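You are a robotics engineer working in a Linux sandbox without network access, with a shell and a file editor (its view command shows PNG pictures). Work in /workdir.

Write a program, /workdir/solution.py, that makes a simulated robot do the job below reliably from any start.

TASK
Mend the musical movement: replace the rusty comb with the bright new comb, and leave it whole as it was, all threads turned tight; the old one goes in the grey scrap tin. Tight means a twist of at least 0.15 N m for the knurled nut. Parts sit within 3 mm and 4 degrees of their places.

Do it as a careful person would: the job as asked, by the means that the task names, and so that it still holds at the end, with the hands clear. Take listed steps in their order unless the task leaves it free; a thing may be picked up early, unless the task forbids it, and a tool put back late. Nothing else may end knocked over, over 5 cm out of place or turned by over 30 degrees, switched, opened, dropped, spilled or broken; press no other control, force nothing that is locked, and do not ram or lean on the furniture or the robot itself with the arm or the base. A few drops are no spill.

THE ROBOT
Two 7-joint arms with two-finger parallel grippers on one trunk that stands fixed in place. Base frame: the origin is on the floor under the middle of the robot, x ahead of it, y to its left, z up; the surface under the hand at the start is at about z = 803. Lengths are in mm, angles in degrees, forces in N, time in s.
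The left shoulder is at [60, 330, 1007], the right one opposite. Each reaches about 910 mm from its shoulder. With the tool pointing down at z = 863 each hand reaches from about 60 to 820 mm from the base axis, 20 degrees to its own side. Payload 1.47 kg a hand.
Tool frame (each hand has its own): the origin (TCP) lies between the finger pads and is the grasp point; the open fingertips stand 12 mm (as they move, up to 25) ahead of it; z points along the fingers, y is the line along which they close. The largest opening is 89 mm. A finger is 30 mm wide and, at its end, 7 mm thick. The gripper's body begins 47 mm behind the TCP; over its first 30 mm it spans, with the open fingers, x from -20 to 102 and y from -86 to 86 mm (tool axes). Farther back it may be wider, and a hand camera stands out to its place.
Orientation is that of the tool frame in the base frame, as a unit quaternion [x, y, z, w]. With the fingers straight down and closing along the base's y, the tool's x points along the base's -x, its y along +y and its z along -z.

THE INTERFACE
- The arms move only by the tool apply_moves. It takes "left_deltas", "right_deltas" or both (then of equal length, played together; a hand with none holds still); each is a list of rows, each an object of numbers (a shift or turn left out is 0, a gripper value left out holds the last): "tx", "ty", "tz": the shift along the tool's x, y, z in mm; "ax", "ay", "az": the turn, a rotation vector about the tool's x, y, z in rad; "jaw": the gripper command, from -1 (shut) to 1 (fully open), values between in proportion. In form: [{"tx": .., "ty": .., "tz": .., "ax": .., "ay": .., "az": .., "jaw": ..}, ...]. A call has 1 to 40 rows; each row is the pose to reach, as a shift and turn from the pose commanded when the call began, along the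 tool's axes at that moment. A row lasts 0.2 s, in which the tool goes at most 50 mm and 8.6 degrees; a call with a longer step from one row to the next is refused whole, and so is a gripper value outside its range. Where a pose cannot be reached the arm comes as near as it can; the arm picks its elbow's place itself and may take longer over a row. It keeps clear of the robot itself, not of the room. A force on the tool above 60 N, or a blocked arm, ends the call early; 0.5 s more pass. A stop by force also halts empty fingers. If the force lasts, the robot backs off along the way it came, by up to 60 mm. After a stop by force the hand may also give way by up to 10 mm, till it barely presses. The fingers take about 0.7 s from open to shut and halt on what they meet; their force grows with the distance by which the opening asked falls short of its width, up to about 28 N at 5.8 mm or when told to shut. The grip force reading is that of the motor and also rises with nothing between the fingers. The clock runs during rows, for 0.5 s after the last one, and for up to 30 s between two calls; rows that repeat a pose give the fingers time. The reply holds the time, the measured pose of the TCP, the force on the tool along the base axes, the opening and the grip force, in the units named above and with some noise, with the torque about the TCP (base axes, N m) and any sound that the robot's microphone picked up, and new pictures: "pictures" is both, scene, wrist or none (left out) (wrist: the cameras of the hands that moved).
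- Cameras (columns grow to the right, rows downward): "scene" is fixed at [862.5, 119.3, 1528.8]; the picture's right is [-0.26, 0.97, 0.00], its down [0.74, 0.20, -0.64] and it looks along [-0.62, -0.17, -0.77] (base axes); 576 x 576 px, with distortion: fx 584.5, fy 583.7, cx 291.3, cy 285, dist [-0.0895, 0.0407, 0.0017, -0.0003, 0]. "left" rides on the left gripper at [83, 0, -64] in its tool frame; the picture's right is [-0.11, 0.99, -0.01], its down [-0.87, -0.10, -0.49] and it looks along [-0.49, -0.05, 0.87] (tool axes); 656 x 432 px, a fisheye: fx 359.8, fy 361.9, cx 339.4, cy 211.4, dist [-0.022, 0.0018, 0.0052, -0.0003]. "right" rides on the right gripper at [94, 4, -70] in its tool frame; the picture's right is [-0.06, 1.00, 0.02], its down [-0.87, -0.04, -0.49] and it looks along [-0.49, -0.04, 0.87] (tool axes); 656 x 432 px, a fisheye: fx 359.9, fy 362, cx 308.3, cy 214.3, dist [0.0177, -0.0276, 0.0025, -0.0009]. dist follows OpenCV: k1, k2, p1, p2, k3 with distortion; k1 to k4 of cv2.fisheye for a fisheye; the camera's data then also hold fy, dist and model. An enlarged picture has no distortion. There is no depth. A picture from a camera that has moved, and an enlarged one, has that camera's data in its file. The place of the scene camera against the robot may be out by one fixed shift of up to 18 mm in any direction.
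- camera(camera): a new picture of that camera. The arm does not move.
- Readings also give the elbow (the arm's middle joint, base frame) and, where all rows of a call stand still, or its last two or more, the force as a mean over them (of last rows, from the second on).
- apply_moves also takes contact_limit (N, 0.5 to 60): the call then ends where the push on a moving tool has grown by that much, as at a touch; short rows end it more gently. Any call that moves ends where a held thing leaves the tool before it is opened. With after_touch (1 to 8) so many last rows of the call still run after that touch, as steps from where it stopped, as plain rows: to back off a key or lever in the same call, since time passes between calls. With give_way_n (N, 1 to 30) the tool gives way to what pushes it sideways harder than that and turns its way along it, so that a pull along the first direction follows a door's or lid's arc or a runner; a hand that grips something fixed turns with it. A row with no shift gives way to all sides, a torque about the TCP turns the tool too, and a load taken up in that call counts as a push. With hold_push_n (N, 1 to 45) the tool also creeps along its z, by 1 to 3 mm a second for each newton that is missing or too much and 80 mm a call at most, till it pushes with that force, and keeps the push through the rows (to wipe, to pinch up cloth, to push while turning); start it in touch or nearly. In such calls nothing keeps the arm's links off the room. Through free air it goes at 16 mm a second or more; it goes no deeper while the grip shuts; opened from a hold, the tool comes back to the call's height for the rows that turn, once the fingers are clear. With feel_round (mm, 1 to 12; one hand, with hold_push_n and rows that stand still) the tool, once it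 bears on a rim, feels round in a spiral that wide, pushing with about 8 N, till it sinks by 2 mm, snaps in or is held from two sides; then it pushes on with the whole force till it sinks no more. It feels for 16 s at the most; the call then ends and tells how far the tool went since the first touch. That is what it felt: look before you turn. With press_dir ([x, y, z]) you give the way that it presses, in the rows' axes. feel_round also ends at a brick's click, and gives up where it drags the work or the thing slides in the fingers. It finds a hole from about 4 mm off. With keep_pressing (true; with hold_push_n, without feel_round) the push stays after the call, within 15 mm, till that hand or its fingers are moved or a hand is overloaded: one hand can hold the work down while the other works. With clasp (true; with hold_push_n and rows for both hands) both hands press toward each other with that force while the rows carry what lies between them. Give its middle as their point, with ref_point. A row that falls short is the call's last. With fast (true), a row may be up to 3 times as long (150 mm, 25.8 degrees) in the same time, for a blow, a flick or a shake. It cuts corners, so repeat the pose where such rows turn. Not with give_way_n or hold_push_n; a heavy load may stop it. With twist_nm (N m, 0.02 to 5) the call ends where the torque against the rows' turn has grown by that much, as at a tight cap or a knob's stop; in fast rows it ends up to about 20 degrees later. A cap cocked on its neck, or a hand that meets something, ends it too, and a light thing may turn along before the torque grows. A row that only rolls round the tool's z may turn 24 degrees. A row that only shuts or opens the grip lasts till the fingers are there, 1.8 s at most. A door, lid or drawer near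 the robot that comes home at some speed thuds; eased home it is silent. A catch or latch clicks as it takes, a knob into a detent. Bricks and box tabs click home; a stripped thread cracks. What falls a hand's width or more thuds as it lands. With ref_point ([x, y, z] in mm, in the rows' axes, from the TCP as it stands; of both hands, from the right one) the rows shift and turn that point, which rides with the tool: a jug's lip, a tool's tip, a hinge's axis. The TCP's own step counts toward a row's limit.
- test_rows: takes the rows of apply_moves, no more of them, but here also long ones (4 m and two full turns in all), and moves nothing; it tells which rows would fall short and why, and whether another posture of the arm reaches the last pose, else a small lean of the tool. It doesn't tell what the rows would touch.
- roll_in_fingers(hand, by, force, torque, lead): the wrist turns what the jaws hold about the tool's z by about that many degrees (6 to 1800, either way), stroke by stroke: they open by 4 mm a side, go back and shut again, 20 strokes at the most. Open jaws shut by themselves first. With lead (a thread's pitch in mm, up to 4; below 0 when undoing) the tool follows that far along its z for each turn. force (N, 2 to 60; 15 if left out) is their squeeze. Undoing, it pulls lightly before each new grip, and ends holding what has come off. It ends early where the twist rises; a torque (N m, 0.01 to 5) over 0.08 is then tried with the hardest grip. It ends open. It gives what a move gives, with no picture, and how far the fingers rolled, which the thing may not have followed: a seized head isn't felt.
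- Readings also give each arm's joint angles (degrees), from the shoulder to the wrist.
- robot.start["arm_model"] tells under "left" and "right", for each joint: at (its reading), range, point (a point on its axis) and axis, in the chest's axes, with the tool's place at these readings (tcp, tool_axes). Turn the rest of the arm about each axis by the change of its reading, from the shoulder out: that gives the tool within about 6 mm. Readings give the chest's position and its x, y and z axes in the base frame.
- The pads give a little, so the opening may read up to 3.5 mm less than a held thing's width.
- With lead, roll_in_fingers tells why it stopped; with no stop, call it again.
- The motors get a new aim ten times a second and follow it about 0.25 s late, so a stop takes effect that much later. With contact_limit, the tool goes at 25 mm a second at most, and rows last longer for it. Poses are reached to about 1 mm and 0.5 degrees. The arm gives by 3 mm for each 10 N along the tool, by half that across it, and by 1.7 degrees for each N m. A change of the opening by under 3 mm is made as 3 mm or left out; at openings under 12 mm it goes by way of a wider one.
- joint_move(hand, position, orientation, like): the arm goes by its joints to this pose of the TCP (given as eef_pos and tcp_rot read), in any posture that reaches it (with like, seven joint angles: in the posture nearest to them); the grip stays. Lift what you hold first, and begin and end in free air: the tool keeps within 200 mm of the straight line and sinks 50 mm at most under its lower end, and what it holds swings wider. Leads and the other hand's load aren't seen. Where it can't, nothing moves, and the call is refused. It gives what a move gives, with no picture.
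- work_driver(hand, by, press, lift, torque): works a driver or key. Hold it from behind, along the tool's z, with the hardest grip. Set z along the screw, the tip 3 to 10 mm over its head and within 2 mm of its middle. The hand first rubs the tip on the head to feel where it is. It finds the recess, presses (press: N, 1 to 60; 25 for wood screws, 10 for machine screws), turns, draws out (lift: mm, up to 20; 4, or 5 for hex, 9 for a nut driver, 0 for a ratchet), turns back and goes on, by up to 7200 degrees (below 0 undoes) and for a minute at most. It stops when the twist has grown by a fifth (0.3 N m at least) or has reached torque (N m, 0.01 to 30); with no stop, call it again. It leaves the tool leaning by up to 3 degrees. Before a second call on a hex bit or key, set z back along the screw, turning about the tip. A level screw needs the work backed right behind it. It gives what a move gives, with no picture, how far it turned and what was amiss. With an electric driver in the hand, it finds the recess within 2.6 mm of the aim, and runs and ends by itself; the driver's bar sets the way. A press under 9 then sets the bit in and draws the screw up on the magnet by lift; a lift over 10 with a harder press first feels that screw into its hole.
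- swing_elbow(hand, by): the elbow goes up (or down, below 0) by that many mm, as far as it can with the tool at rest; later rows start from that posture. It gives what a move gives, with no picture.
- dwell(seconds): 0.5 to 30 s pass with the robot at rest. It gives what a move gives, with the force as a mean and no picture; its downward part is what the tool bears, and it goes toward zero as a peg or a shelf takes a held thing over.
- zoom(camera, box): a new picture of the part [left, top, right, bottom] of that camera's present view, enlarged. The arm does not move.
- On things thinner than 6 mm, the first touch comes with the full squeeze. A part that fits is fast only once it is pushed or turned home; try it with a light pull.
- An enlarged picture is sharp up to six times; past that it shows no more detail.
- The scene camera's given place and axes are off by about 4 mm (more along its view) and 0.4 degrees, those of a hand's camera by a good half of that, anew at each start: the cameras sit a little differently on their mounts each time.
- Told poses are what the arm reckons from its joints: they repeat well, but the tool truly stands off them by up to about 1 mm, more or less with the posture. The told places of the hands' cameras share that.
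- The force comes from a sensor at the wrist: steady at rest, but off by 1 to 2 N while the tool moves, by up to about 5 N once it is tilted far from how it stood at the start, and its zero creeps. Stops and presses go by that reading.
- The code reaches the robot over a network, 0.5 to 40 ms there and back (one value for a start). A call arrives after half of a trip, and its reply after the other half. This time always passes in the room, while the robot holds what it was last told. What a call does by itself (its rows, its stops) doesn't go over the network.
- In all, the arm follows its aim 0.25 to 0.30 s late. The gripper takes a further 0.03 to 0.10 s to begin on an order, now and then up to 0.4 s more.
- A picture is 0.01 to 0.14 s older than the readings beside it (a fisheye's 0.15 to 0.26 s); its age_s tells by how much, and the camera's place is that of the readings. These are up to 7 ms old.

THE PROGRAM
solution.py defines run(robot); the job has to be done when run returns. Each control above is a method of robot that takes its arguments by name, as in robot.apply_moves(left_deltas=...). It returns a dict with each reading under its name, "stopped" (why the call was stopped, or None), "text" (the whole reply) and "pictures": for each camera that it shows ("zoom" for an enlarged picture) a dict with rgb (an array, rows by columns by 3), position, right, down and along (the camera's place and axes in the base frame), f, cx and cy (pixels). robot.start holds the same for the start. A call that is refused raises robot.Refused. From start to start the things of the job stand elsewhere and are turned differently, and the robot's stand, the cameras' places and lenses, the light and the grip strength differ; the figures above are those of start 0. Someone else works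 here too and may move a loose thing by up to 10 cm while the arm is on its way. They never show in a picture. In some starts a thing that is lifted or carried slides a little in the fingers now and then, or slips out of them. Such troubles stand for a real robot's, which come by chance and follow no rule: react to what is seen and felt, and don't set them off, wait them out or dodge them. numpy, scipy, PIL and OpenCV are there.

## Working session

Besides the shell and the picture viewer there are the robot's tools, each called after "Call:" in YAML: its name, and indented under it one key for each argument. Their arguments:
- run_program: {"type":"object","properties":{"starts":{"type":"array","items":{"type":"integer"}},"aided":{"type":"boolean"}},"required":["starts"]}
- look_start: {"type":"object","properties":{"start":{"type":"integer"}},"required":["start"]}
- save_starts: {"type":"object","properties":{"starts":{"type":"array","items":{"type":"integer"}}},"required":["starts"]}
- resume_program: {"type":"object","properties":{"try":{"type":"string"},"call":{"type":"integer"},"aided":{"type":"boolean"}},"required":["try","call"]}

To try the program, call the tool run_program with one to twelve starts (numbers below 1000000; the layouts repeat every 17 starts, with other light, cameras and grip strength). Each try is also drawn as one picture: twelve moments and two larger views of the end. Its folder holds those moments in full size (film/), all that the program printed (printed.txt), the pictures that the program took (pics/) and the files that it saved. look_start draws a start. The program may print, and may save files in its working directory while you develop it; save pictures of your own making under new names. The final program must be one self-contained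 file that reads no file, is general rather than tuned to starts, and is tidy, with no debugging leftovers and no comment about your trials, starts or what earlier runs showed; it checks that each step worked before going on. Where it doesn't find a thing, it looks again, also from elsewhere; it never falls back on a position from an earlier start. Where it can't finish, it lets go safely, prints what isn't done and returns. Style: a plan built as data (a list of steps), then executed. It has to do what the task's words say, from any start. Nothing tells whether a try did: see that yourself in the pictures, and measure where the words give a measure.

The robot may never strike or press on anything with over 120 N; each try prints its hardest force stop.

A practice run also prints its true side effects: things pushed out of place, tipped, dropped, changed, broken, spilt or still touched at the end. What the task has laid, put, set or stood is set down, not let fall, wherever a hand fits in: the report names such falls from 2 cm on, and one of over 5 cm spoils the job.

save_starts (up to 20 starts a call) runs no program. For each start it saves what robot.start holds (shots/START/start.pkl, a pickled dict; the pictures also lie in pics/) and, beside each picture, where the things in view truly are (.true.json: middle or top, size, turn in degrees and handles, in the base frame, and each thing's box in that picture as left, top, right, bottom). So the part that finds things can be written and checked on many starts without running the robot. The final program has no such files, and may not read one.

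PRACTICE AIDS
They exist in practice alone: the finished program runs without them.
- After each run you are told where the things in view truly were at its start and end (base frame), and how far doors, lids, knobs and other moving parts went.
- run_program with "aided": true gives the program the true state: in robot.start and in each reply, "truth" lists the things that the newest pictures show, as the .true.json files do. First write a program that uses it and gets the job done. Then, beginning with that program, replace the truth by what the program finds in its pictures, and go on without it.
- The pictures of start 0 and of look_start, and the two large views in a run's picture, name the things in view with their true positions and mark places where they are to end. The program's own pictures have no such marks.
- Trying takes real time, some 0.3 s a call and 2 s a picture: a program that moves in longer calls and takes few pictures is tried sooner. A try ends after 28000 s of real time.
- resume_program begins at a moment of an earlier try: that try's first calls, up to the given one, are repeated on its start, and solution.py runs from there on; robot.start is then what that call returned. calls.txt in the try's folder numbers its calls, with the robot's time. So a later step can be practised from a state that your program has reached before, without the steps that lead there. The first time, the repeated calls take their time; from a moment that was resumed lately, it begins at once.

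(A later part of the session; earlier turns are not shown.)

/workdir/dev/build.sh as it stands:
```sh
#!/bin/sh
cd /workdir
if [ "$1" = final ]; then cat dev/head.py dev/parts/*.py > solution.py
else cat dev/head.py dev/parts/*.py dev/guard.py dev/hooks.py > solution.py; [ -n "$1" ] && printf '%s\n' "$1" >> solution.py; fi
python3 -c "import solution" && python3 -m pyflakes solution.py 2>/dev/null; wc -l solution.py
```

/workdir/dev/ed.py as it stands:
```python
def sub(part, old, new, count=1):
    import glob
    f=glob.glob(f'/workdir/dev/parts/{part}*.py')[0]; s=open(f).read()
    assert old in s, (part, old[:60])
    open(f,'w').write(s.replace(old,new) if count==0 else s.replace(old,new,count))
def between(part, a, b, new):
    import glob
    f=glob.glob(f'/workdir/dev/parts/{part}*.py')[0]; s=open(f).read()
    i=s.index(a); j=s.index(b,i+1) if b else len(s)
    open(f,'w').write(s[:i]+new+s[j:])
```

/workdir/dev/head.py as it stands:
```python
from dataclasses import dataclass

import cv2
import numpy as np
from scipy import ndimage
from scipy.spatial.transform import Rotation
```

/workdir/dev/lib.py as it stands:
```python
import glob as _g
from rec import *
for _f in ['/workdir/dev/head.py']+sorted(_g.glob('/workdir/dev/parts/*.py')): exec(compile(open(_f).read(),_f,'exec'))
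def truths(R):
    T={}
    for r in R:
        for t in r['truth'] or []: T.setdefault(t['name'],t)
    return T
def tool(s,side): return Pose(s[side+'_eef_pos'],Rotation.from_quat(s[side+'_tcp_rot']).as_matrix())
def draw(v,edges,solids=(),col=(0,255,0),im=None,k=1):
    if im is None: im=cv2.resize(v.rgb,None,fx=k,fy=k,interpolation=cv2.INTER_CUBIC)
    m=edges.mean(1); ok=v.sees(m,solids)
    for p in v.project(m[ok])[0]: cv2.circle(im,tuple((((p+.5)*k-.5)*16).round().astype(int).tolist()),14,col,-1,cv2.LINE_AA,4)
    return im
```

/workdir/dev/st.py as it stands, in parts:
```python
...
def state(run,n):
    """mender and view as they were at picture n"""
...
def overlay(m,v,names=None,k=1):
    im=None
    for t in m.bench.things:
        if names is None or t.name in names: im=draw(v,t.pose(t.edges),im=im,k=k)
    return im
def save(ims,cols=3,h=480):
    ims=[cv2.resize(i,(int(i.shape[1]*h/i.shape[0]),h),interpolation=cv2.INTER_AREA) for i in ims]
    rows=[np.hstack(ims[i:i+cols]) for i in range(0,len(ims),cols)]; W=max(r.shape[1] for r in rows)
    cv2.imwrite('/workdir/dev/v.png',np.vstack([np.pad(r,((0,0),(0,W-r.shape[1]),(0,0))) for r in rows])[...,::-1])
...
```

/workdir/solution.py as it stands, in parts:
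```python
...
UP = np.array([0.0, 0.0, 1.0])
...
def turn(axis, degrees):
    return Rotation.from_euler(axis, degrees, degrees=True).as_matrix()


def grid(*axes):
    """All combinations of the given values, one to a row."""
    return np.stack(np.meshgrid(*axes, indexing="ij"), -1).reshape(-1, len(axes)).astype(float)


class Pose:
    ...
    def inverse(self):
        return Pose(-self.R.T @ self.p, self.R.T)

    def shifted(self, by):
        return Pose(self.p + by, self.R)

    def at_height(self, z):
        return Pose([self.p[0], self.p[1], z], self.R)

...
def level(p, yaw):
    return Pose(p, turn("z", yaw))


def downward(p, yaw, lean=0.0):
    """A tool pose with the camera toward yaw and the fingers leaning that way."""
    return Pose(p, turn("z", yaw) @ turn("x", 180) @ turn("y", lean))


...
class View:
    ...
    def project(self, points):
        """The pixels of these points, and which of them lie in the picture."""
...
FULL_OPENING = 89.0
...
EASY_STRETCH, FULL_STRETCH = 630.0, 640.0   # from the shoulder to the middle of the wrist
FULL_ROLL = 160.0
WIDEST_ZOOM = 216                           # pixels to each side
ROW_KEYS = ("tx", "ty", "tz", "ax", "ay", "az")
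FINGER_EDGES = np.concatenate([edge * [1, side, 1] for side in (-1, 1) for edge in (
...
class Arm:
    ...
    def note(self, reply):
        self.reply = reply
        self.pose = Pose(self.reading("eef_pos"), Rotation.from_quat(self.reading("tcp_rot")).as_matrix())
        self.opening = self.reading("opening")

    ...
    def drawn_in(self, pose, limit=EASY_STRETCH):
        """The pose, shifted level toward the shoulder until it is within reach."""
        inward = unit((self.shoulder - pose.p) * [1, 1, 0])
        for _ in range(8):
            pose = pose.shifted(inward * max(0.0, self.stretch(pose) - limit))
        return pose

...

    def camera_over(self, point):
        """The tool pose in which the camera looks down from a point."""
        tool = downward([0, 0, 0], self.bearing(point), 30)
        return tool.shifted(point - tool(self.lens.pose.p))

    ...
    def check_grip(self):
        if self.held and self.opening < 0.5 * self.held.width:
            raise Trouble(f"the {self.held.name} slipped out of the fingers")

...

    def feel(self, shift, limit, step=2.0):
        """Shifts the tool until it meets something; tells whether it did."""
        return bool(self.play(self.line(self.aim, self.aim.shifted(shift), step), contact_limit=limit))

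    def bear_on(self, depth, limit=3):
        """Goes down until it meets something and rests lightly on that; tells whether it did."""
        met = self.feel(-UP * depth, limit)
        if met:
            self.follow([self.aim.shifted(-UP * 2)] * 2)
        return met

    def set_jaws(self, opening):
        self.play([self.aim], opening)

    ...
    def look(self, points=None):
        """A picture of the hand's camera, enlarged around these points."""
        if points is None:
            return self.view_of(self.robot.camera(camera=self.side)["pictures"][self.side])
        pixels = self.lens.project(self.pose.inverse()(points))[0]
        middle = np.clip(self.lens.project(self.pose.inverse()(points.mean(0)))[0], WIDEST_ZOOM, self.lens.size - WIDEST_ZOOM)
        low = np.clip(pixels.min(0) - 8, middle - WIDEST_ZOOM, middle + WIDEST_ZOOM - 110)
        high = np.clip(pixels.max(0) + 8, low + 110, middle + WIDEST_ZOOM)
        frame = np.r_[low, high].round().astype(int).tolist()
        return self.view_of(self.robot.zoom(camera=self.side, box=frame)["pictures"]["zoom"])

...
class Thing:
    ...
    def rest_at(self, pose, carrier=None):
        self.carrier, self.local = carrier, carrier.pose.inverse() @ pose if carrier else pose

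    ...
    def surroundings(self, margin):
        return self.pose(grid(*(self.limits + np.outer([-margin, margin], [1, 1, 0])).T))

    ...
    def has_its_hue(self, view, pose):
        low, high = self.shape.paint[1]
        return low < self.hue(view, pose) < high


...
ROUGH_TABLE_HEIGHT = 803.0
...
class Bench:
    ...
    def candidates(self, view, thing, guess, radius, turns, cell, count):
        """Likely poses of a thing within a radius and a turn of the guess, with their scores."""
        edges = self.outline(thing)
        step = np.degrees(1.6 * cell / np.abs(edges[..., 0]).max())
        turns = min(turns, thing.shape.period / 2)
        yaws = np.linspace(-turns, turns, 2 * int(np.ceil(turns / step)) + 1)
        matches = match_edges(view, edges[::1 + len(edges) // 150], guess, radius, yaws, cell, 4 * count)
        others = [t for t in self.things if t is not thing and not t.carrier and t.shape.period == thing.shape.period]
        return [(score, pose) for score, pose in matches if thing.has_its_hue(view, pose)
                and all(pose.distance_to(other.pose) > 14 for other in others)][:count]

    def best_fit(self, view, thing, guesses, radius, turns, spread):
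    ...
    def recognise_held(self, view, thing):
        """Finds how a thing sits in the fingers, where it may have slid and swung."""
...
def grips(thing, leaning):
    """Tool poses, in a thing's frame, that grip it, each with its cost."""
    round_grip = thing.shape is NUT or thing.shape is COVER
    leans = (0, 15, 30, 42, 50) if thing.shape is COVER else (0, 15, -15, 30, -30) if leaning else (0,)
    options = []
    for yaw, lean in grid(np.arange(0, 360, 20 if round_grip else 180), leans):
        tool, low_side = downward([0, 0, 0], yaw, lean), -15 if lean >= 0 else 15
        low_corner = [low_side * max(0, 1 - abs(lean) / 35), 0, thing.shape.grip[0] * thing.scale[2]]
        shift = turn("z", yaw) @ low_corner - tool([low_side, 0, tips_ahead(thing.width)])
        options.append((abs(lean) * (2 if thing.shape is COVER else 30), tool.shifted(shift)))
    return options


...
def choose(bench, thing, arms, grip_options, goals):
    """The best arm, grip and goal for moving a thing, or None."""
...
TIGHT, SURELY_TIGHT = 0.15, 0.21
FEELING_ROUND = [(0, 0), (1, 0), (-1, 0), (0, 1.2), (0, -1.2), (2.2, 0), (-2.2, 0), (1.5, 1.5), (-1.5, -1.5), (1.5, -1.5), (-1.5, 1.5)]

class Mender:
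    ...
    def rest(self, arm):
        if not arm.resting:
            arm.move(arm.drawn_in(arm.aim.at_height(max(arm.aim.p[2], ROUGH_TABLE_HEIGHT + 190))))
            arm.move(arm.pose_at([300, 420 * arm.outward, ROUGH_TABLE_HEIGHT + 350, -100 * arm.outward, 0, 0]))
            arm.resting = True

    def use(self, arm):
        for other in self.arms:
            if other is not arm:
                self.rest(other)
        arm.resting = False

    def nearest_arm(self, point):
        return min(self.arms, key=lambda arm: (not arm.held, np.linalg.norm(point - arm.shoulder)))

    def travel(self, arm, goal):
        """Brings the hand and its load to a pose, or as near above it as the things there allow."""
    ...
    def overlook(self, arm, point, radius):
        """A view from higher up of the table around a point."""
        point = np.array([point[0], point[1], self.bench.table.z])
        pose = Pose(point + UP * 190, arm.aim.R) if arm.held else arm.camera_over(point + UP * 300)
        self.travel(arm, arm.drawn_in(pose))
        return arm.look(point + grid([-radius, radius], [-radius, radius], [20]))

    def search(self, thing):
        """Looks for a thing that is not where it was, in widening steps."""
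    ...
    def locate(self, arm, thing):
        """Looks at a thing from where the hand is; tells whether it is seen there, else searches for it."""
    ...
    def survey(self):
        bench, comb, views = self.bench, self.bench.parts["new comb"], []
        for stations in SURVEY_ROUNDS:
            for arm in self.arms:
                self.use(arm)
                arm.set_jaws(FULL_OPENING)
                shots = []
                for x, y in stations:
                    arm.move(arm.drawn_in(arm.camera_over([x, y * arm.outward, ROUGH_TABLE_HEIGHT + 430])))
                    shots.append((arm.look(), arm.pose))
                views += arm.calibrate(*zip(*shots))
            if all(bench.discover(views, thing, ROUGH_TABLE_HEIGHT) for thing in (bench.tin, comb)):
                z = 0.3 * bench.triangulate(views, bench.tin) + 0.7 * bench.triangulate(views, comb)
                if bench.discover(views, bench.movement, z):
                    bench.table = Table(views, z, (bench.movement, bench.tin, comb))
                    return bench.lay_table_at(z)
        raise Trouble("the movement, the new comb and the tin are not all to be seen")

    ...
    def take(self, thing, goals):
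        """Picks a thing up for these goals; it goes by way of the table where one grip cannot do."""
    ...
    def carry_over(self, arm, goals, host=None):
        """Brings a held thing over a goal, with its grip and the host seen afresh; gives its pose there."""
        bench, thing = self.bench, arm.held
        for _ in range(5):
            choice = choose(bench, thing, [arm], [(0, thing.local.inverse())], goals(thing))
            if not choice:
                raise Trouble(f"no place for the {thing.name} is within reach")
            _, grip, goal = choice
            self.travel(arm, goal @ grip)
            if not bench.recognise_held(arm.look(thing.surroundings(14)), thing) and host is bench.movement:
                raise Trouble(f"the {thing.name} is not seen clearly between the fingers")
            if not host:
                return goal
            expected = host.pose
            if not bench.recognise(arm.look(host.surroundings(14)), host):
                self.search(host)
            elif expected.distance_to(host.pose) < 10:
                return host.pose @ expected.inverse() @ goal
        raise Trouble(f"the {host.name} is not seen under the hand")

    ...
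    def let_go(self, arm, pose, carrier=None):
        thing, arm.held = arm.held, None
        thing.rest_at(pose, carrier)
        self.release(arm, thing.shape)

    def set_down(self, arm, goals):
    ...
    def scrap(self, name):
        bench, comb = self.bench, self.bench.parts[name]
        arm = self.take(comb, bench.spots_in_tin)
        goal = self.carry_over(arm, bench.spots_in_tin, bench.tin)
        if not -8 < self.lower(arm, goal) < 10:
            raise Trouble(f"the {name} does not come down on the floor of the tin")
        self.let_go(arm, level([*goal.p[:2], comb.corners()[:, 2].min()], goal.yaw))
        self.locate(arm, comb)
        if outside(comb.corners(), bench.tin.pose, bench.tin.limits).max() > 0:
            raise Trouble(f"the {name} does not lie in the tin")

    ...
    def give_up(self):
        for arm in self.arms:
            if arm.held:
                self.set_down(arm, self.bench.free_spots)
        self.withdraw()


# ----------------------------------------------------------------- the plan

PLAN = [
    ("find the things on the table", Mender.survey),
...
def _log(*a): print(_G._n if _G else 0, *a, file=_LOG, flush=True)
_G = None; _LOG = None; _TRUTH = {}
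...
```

```bash
cd /workdir; grep -n "STEP put the rusty" -A28 runs/018_start129/log.txt | cut -c1-170;  grep -n "rusty" -A16 runs/018_start129/moves.txt | cut -c1-290 | tail -9; ls runs/018_start129
```

```text
42:213 STEP put the rusty comb in the tin t 396.6 real 595 cpu 48
43-218   see movement True 0.88 (557.3 -76.8 802.2 y165.2 t0.0) hue -0.87  ERR 1.2 0.5 2.2 y-1 T0
44-218   see rusty comb True 0.76 (563.2 -54.3 840.3 y165.2 t0.0) hue -0.69 local (0.0 -0.0 -0.0 y0.0 t0.0) ERR 0.6 0.3 2.3 y-1 T0
45-222   grip rusty comb left 20.5 w 20.2 roll 23 tilt 0 stretch 568 dz -0.5
46-223   see rusty comb gauge 1.014 0.71 (563.5 -54.6 840.3 y165.3 t0.0) hue -0.64 local (-0.4 0.2 -0.0 y0.1 t0.0) ERR 1.0 0.2 2.3 y-1 T0
47-225 TROUBLE the rusty comb slipped out of the fingers
48-231   see rusty comb False 0.14 0.09 0.16 (472.7 -72.7 802.2 y167.5 t0.0) hue -0.78  ERR -39.5 -36.6 -22.8 y3 T128
49-235   see rusty comb False 0.39 0.00 0.00 0.00 (472.7 -72.7 802.2 y167.5 t0.0) hue -0.67  ERR -53.8 1.4 -22.8 y3 T128
50-237   see rusty comb False 0.35 0.36 0.00 0.39 (472.7 -72.7 802.2 y167.5 t0.0) hue -0.68  ERR -51.8 -14.6 -22.8 y3 T128
51-241   see rusty comb True 0.44 0.84 0.00 0.00 (576.8 -31.2 802.2 y165.5 t0.0) hue -0.35  ERR 41.6 41.9 -22.8 y1 T128
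52-244   see rusty comb False 0.00 0.00 0.00 0.00 (576.8 -31.2 802.2 y165.5 t0.0) hue -0.34  ERR 52.0 28.1 -22.8 y1 T128
53-248   see rusty comb False 0.00 0.30 0.37 0.36 (576.8 -31.2 802.2 y165.5 t0.0) hue -0.43  ERR 56.8 -16.3 -22.8 y1 T128
54-250   see rusty comb False 0.00 0.00 0.00 0.00 (576.8 -31.2 802.2 y165.5 t0.0) hue -0.46  ERR 59.0 -1.9 -22.8 y1 T128
55-254   see rusty comb True 0.65 0.34 0.63 0.44 (504.2 175.8 802.2 y168.7 t0.0) hue -0.20  ERR 17.7 194.0 2.2 y12 T0
56-257   see rusty comb True 0.51 0.53 0.53 (502.0 189.3 802.2 y167.9 t0.0) hue -0.30  ERR 48.8 200.1 2.2 y11 T0
57-260   see rusty comb True 0.55 0.58 (498.4 197.3 802.2 y176.3 t0.0) hue -0.25  ERR 42.3 207.9 2.2 y19 T0
58-263   see rusty comb False 0.28 0.28 0.31 0.28 (498.4 197.3 802.2 y176.3 t0.0) hue -0.99  ERR 72.6 199.4 2.2 y19 T0
59-265   see rusty comb True 0.63 0.33 0.45 0.45 (462.6 261.8 802.2 y-98.7 t0.0) hue -0.23  ERR -19.4 273.1 2.2 y104 T0
60-268   see rusty comb True 0.36 0.61 (449.0 254.2 802.2 y-99.7 t0.0) hue -0.02  ERR -263.4 6.7 2.2 y103 T0
61-268 TROUBLE the rusty comb is not seen under the fingers
62-274   see rusty comb False 0.34 0.37 0.33 0.37 (449.0 254.2 802.2 y-99.7 t0.0) hue -0.60  ERR -263.5 1.9 2.2 y103 T0
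63-276   see rusty comb True 0.59 0.32 0.44 0.43 (424.8 304.8 802.2 y-93.8 t0.0) hue -0.34  ERR -38.4 309.6 2.2 y109 T0
64-279   see rusty comb False 0.32 (424.8 304.8 802.2 y-93.8 t0.0) hue -1.19  ERR 311.9 0.0 2.2 y109 T0
65-281   see rusty comb True 0.62 0.59 0.37 0.40 (421.2 389.4 802.2 y82.0 t0.0) hue -0.23  ERR -28.8 396.7 2.2 y-75 T0
66-284   see rusty comb False 0.27 0.23 0.34 (421.2 389.4 802.2 y82.0 t0.0) hue -0.58  ERR 393.8 55.9 2.2 y-75 T0
67-286   see rusty comb True 0.66 0.29 0.45 0.41 (406.0 403.3 802.2 y-98.2 t0.0) hue -0.37  ERR 70.3 402.9 2.2 y105 T0
68-289   see rusty comb False 0.25 0.28 (406.0 403.3 802.2 y-98.2 t0.0) hue -0.33  ERR 405.2 55.0 2.2 y105 T0
69-291   see rusty comb True 0.64 0.28 0.45 0.46 (394.4 415.0 802.2 y-98.0 t0.0) hue -0.35  ERR 80.1 413.0 2.2 y105 T0
70-294   see rusty comb False 0.13 0.21 0.20 (394.4 415.0 802.2 y-98.0 t0.0) hue 0.06  ERR 415.4 66.4 2.2 y105 T0
208-222 left t 418.9 real 610 rows 1 {} p [563.3, -54.8, 867.5] F [-0.1, 0.7, 0.5] M [0.02, 0.08, -0.02] open 20.5 J [37.8, 37.4, -0.6, 80.8, 0.4, 61.9, 22.8]  
209-224 left t 421.8 real 614 rows 11 {'contact_limit': 7} p [563.8, -54.5, 900.9] F [0.0, -0.1, -1.9] M [0.05, -0.01, 0.01] open 20.5 J [37.7, 35.6, -0.5, 78.1, 0.3, 66.4, 22.8]  
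210-225 left t 423.7 real 616 rows 17 {} p [472.4, -72.9, 899.4] F [0.0, 0.0, -0.9] M [-0.01, 0.01, 0.02] open 0.0 J [43.5, 23.7, 1.0, 96.9, -0.5, 59.3, 32.7] stopped in row 7 (left hand): the held thing left the tool; the commanded pose is now the measured one 
211-226 left t 424.6 real 617 rows 1 {} p [472.3, -73.0, 899.5] F [0.1, 0.0, -0.5] M [0.01, 0.02, 0.01] open 34.1 J [43.5, 23.7, 1.0, 96.9, -0.6, 59.2, 32.8]  
212-227 left t 426.6 real 618 rows 7 {} p [472.3, -72.9, 899.6] F [0.1, 0.3, -0.4] M [-0.03, 0.02, 0.01] open 34.1 J [43.5, 23.7, 1.0, 96.9, -0.6, 59.2, 32.8]  
213-228 right t 427.4 real 618 rows 1 {} p [300.3, -419.8, 1153.8] F [0.3, 0.1, 0.0] M [-0.02, 0.01, 0.0] open 34.1 J [-10.3, -39.3, -5.8, 119.4, -3.7, 99.9, -95.0]  
214-229 left t 428.3 real 619 rows 1 {} p [472.4, -72.9, 899.6] F [0.1, 0.2, -0.4] M [-0.01, 0.03, 0.0] open 30.8 J [43.5, 23.7, 1.0, 96.9, -0.6, 59.2, 32.8]  
215-230 left t 430.9 real 620 rows 10 {} p [472.3, -72.8, 891.2] F [0.1, 0.1, -0.3] M [-0.01, 0.02, 0.01] open 30.8 J [43.4, 24.3, 1.1, 97.5, -0.6, 58.1, 32.3]  
216-232 left t 432.6 real 622 rows 5 {} p [472.8, -72.3, 993.1] F [0.1, -0.1, -0.3] M [0.02, 0.01, 0.01] open 30.8 J [43.1, 20.1, 1.5, 86.7, -0.7, 73.2, 32.3]  
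calls.txt
film
film.png
log.txt
moves.txt
pics
printed.txt
rec
solution.py
table.pkl
```

```bash
cd /workdir/dev; python3 - <<'E'
from st import *
ims=[]
for n in (231,235,241,254,265,268):
    m,a,v=state('018_start129',n); ims.append(overlay(m,v,['movement']))
save(ims,3,440)
print([t for t in state('018_start129',231)[2].truth if 'comb' in t['name']])
E
grep -n "slipped\|left the tool" -B2 ../runs/017_start120/moves.txt | cut -c1-130,200-300
```

```text
[{'name': 'bright new comb', 'centre': [413.0, -7.0, 805.0], 'size': [82.0, 40.0, 11.0], 'yaw': 157.0, 'tilt': 0, 'foot_top_z': [800.0, 811.0]}, {'name': 'rusty comb', 'centre': [517.0, -55.0, 844.0], 'size': [82.0, 40.0, 11.0], 'yaw': 164.0, 'tilt': 128, 'foot_top_z': [825.0, 863.0]}]
29-35 left t 100.2 real 169 rows 1 {} p [621.1, 106.5, 914.1] F [-0.1, 0.1, -0.1] M [-0.1, -0.08, -0.03] open 19.2 J [31.1, 28.9, 
30-36 left t 104.3 real 173 rows 18 {'contact_limit': 7} p [621.2, 106.4, 965.2] F [0.0, 0.1, -1.7] M [-0.02, 0.0, -0.01] open 19.
31:37 left t 109.7 real 181 rows 18 {} p [539.2, 301.2, 909.1] F [-0.7, -0.1, 1.4] M [0.05, 0.06, 0.0] open 0.0 J [20.7, 6.2, -17.hing left the tool; the commanded pose is now the measured one 
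--
103-112 left t 230.5 real 336 rows 2 {'contact_limit': 7} p [600.8, 74.0, 902.8] F [0.0, -0.3, -0.5] M [0.06, 0.01, -0.02] open 23
104-# set the first nut aside
105:113 left t 233.5 real 340 rows 19 {} p [563.9, 39.5, 895.8] F [-0.2, -0.3, -0.2] M [0.05, -0.02, 0.0] open 0.0 J [47.4, 26.6, d thing left the tool; the commanded pose is now the measured one 
```

View /workdir/dev/v.png

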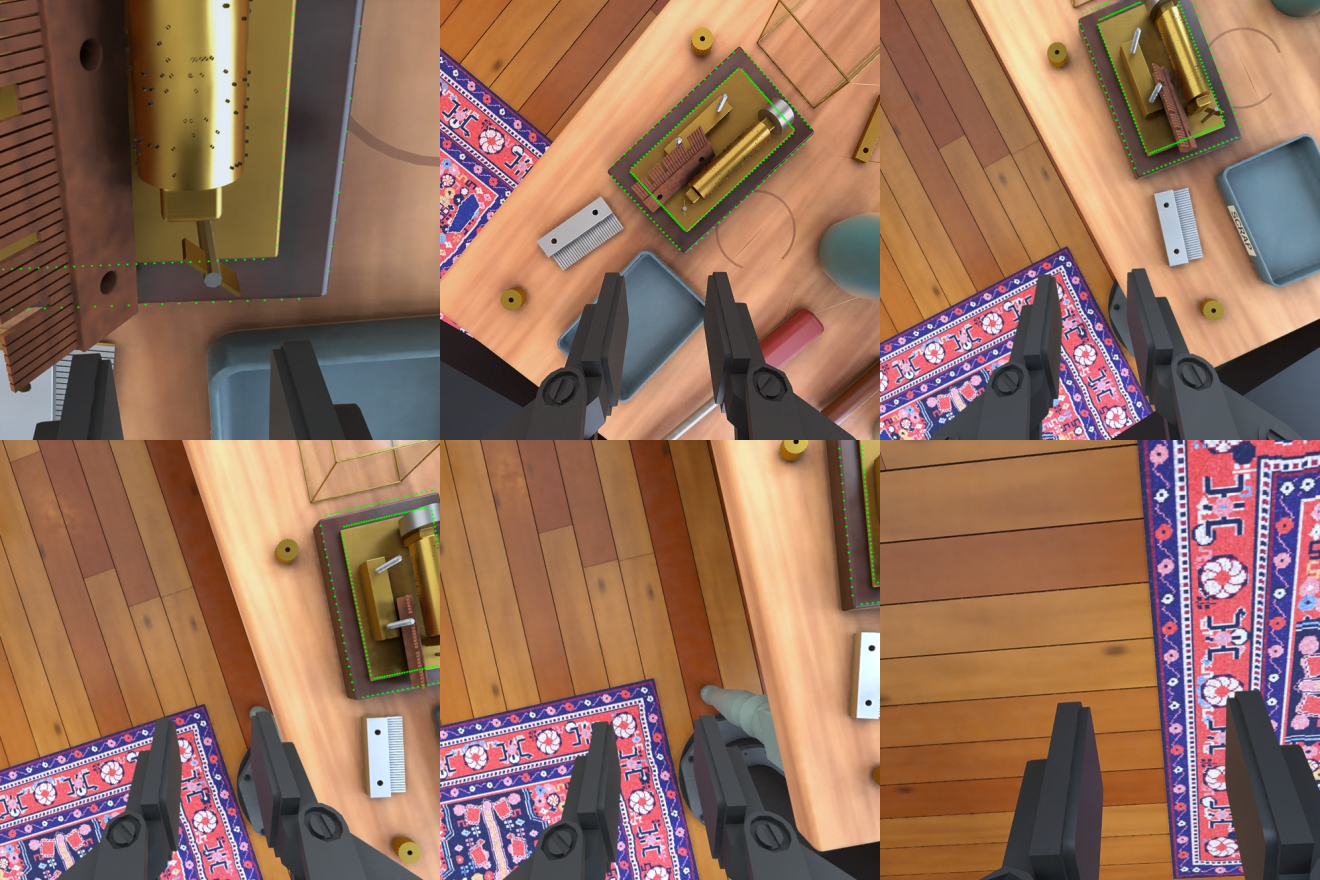

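```bash
cd /workdir/dev; python3 - <<'E'
from ed import *
# posture
sub('35','FULL_ROLL = 160.0\n','FULL_ROLL = 160.0\nREADY_JOINTS = [30, 20, 0, 90, 0, 70, 0]    # elbow up, all joints far from their limits\n')
sub('35','''    def feel(self, shift''','''    def unfold(self, z):
        """Swings the hand over the table, into the posture that it works in."""
        bearing = -self.outward * READY_JOINTS[0]
        goal = downward(level(self.shoulder, bearing)([540, 0, 0]), bearing).at_height(z)
        self.note(self.robot.joint_move(hand=self.side, position=goal.p.tolist(), like=READY_JOINTS,
                                        orientation=Rotation.from_matrix(goal.R).as_quat().tolist()))
        self.aim = self.pose if self.reply["stopped"] else goal
        self.check_grip()

    def feel(self, shift''')
sub('35','''    def camera_over(self, point):
        """The tool pose in which the camera looks down from a point."""
        tool = downward([0, 0, 0], self.bearing(point), 30)
        return tool.shifted(point - tool(self.lens.pose.p))''','''    def facing(self, point, distance, roll=0, lean=30):
        """The tool pose in which the camera looks at a point; straight down, unless told otherwise."""
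        tool = downward([0, 0, 0], self.bearing(point) + roll, lean)
        return tool.shifted(point - tool(self.lens.pose.p + turn("y", -30) @ UP * distance))''')
sub('35','''        pixels = self.lens.project(self.pose.inverse()(points))[0]
        middle = np.clip(self.lens.project(self.pose.inverse()(points.mean(0)))[0], WIDEST_ZOOM, self.lens.size - WIDEST_ZOOM)
''','''        pixels, middle = (self.lens.project(self.pose.inverse()(p))[0] for p in (points, points.mean(0)))
        middle = np.clip(middle, WIDEST_ZOOM, self.lens.size - WIDEST_ZOOM)
''')
sub('80','arm.camera_over(point + UP * 300)','arm.facing(point, 300)')
sub('80','arm.camera_over([x, y * arm.outward, ROUGH_TABLE_HEIGHT + 430])','arm.facing([x, y * arm.outward, ROUGH_TABLE_HEIGHT], 430)')
sub('80','''                self.rest(other)
        arm.resting = False''','''                self.rest(other)
        if arm.resting:
            arm.resting = False
            if self.bench.table:
                arm.unfold(self.bench.table.z + 210)''')
sub('70','leans = (0, 15, 30, 42, 50)','leans = (0, 15, 30, 42, 50, 62)')
# tin from above
sub('80','''            if not bench.recognise_held(arm.look(thing.surroundings(14)), thing) and host is bench.movement:''','''            if not bench.recognise_held(arm.look(thing.surroundings(14)), thing) and host:''')
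sub('80','''        goal = self.carry_over(arm, bench.spots_in_tin, bench.tin)
''','''        self.search(bench.tin)
        goal = self.carry_over(arm, bench.spots_in_tin)
''')
sub('80','''        self.locate(arm, comb)
        if outside''','''        self.locate(arm, comb)
        self.search(bench.tin)
        if outside''')
sub('80','''            if arm.held:
                self.set_down(arm, self.bench.free_spots)
''','''            try:
                if arm.held:
                    self.set_down(arm, self.bench.free_spots)
            finally:
                if arm.held:
                    arm.bear_on(arm.pose.p[2] - self.bench.table.z)
                    self.let_go(arm, arm.held.pose)
''')
sub('80','''FEELING_ROUND = [(0, 0), (1, 0), (-1, 0), (0, 1.2), (0, -1.2), (2.2, 0), (-2.2, 0), (1.5, 1.5), (-1.5, -1.5), (1.5, -1.5), (-1.5, 1.5)]''','''FEELING_ROUND = ((0, 0), (1, 0), (-1, 0), (0, 1.2), (0, -1.2), (2.2, 0), (-2.2, 0),
                 (1.5, 1.5), (-1.5, -1.5), (1.5, -1.5), (-1.5, 1.5))''')
sub('60','''        return [(score, pose) for score, pose in matches if thing.has_its_hue(view, pose)
''','''        return [(score, pose) for score, pose in matches if thing.has_its_hue(view, pose)
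                and (not self.table or self.table.at(self.table.inland, pose.p) > -10)
''')
E
cat > drops.py <<'E'

# ======== drop experiment
_rng = np.random.default_rng()
def _views(m, arm, p):
    arm.set_jaws(FULL_OPENING); p = np.r_[p[:2], m.bench.table.z + 20]
    for roll, lean in ((0, 30), (-90, 0), (0, 52), (90, 0)):
        m.travel(arm, arm.drawn_in(arm.facing(p, 230, roll, lean)))
        arm.look(p + grid([-95, 95], [-95, 95], [0]))
def _drop(m, name, goals, back=False):
    b = m.bench; t = b.parts[name]; goals = getattr(m, goals, None) or getattr(b, goals)
    arm = m.take(t, goals); _, grip, goal = choose(b, t, [arm], [(0, t.local.inverse())], goals(t))
    got = []; f = arm.follow; arm.follow = lambda poses: got.extend(poses); m.travel(arm, goal @ grip); del arm.follow
    d = _rng.uniform(20, 85); ref = got[-1] if back else got[0]
    ks = [k for k, q in enumerate(got) if (np.linalg.norm((q.p - ref.p)[:2]) > d) != back]; k = ks[0] if ks else len(got) - 4
    k = max(k, 2); got = (got + [got[-1]] * 3)[:k + 3]
    rows = []
    for i, pose in enumerate(got[:40]):
        s = arm.aim.inverse() @ pose; rows.append(dict(zip(ROW_KEYS, np.r_[s.p, Rotation.from_matrix(s.R).as_rotvec()].round(5).tolist())))
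    rows[min(k - 1, 39)]['jaw'] = 0.3
    arm.note(arm.robot.apply_moves(**{arm.side + '_deltas': rows})); arm.aim = got[:40][-1]
    at = (got[k] @ t.local); arm.held = None; t.rest_at(level([*at.p[:2], b.table.z], at.yaw))
    _G.tag = 'fallen ' + name; _views(m, arm, at.p)
    ts = [x for x in _G.truth or [] if name.split()[-1] in x['name'] and 'foot_top_z' in x and 'walnut' not in x['name']]
    _log('DROP', name, 'at local', b.movement.pose.inverse()(at.p).round(), [(x['name'], b.movement.pose.inverse()(x['centre']).round().tolist(), x['tilt']) for x in ts])
ATTEMPTS = 1
PLAN = PLAN[:5] + [('drop', _drop, 'first nut', 'parking'), PLAN[6], ('drop', _drop, 'second nut', 'parking'), ('drop', _drop, 'clamp bar', 'parking'),
    ('drop', _drop, 'rusty comb', 'spots_in_tin'), ('drop', _drop, 'new comb', 'seats', True), ('drop', _drop, 'cover', 'seats', True)]
E
./build.sh 'CALLS, SECS = 600, 1800'; cat drops.py >> ../solution.py; cd ..; python3 -m pyflakes solution.py; python3 -c "import solution"
```

```text
1473 solution.py
python3.13: No module named pyflakes
```

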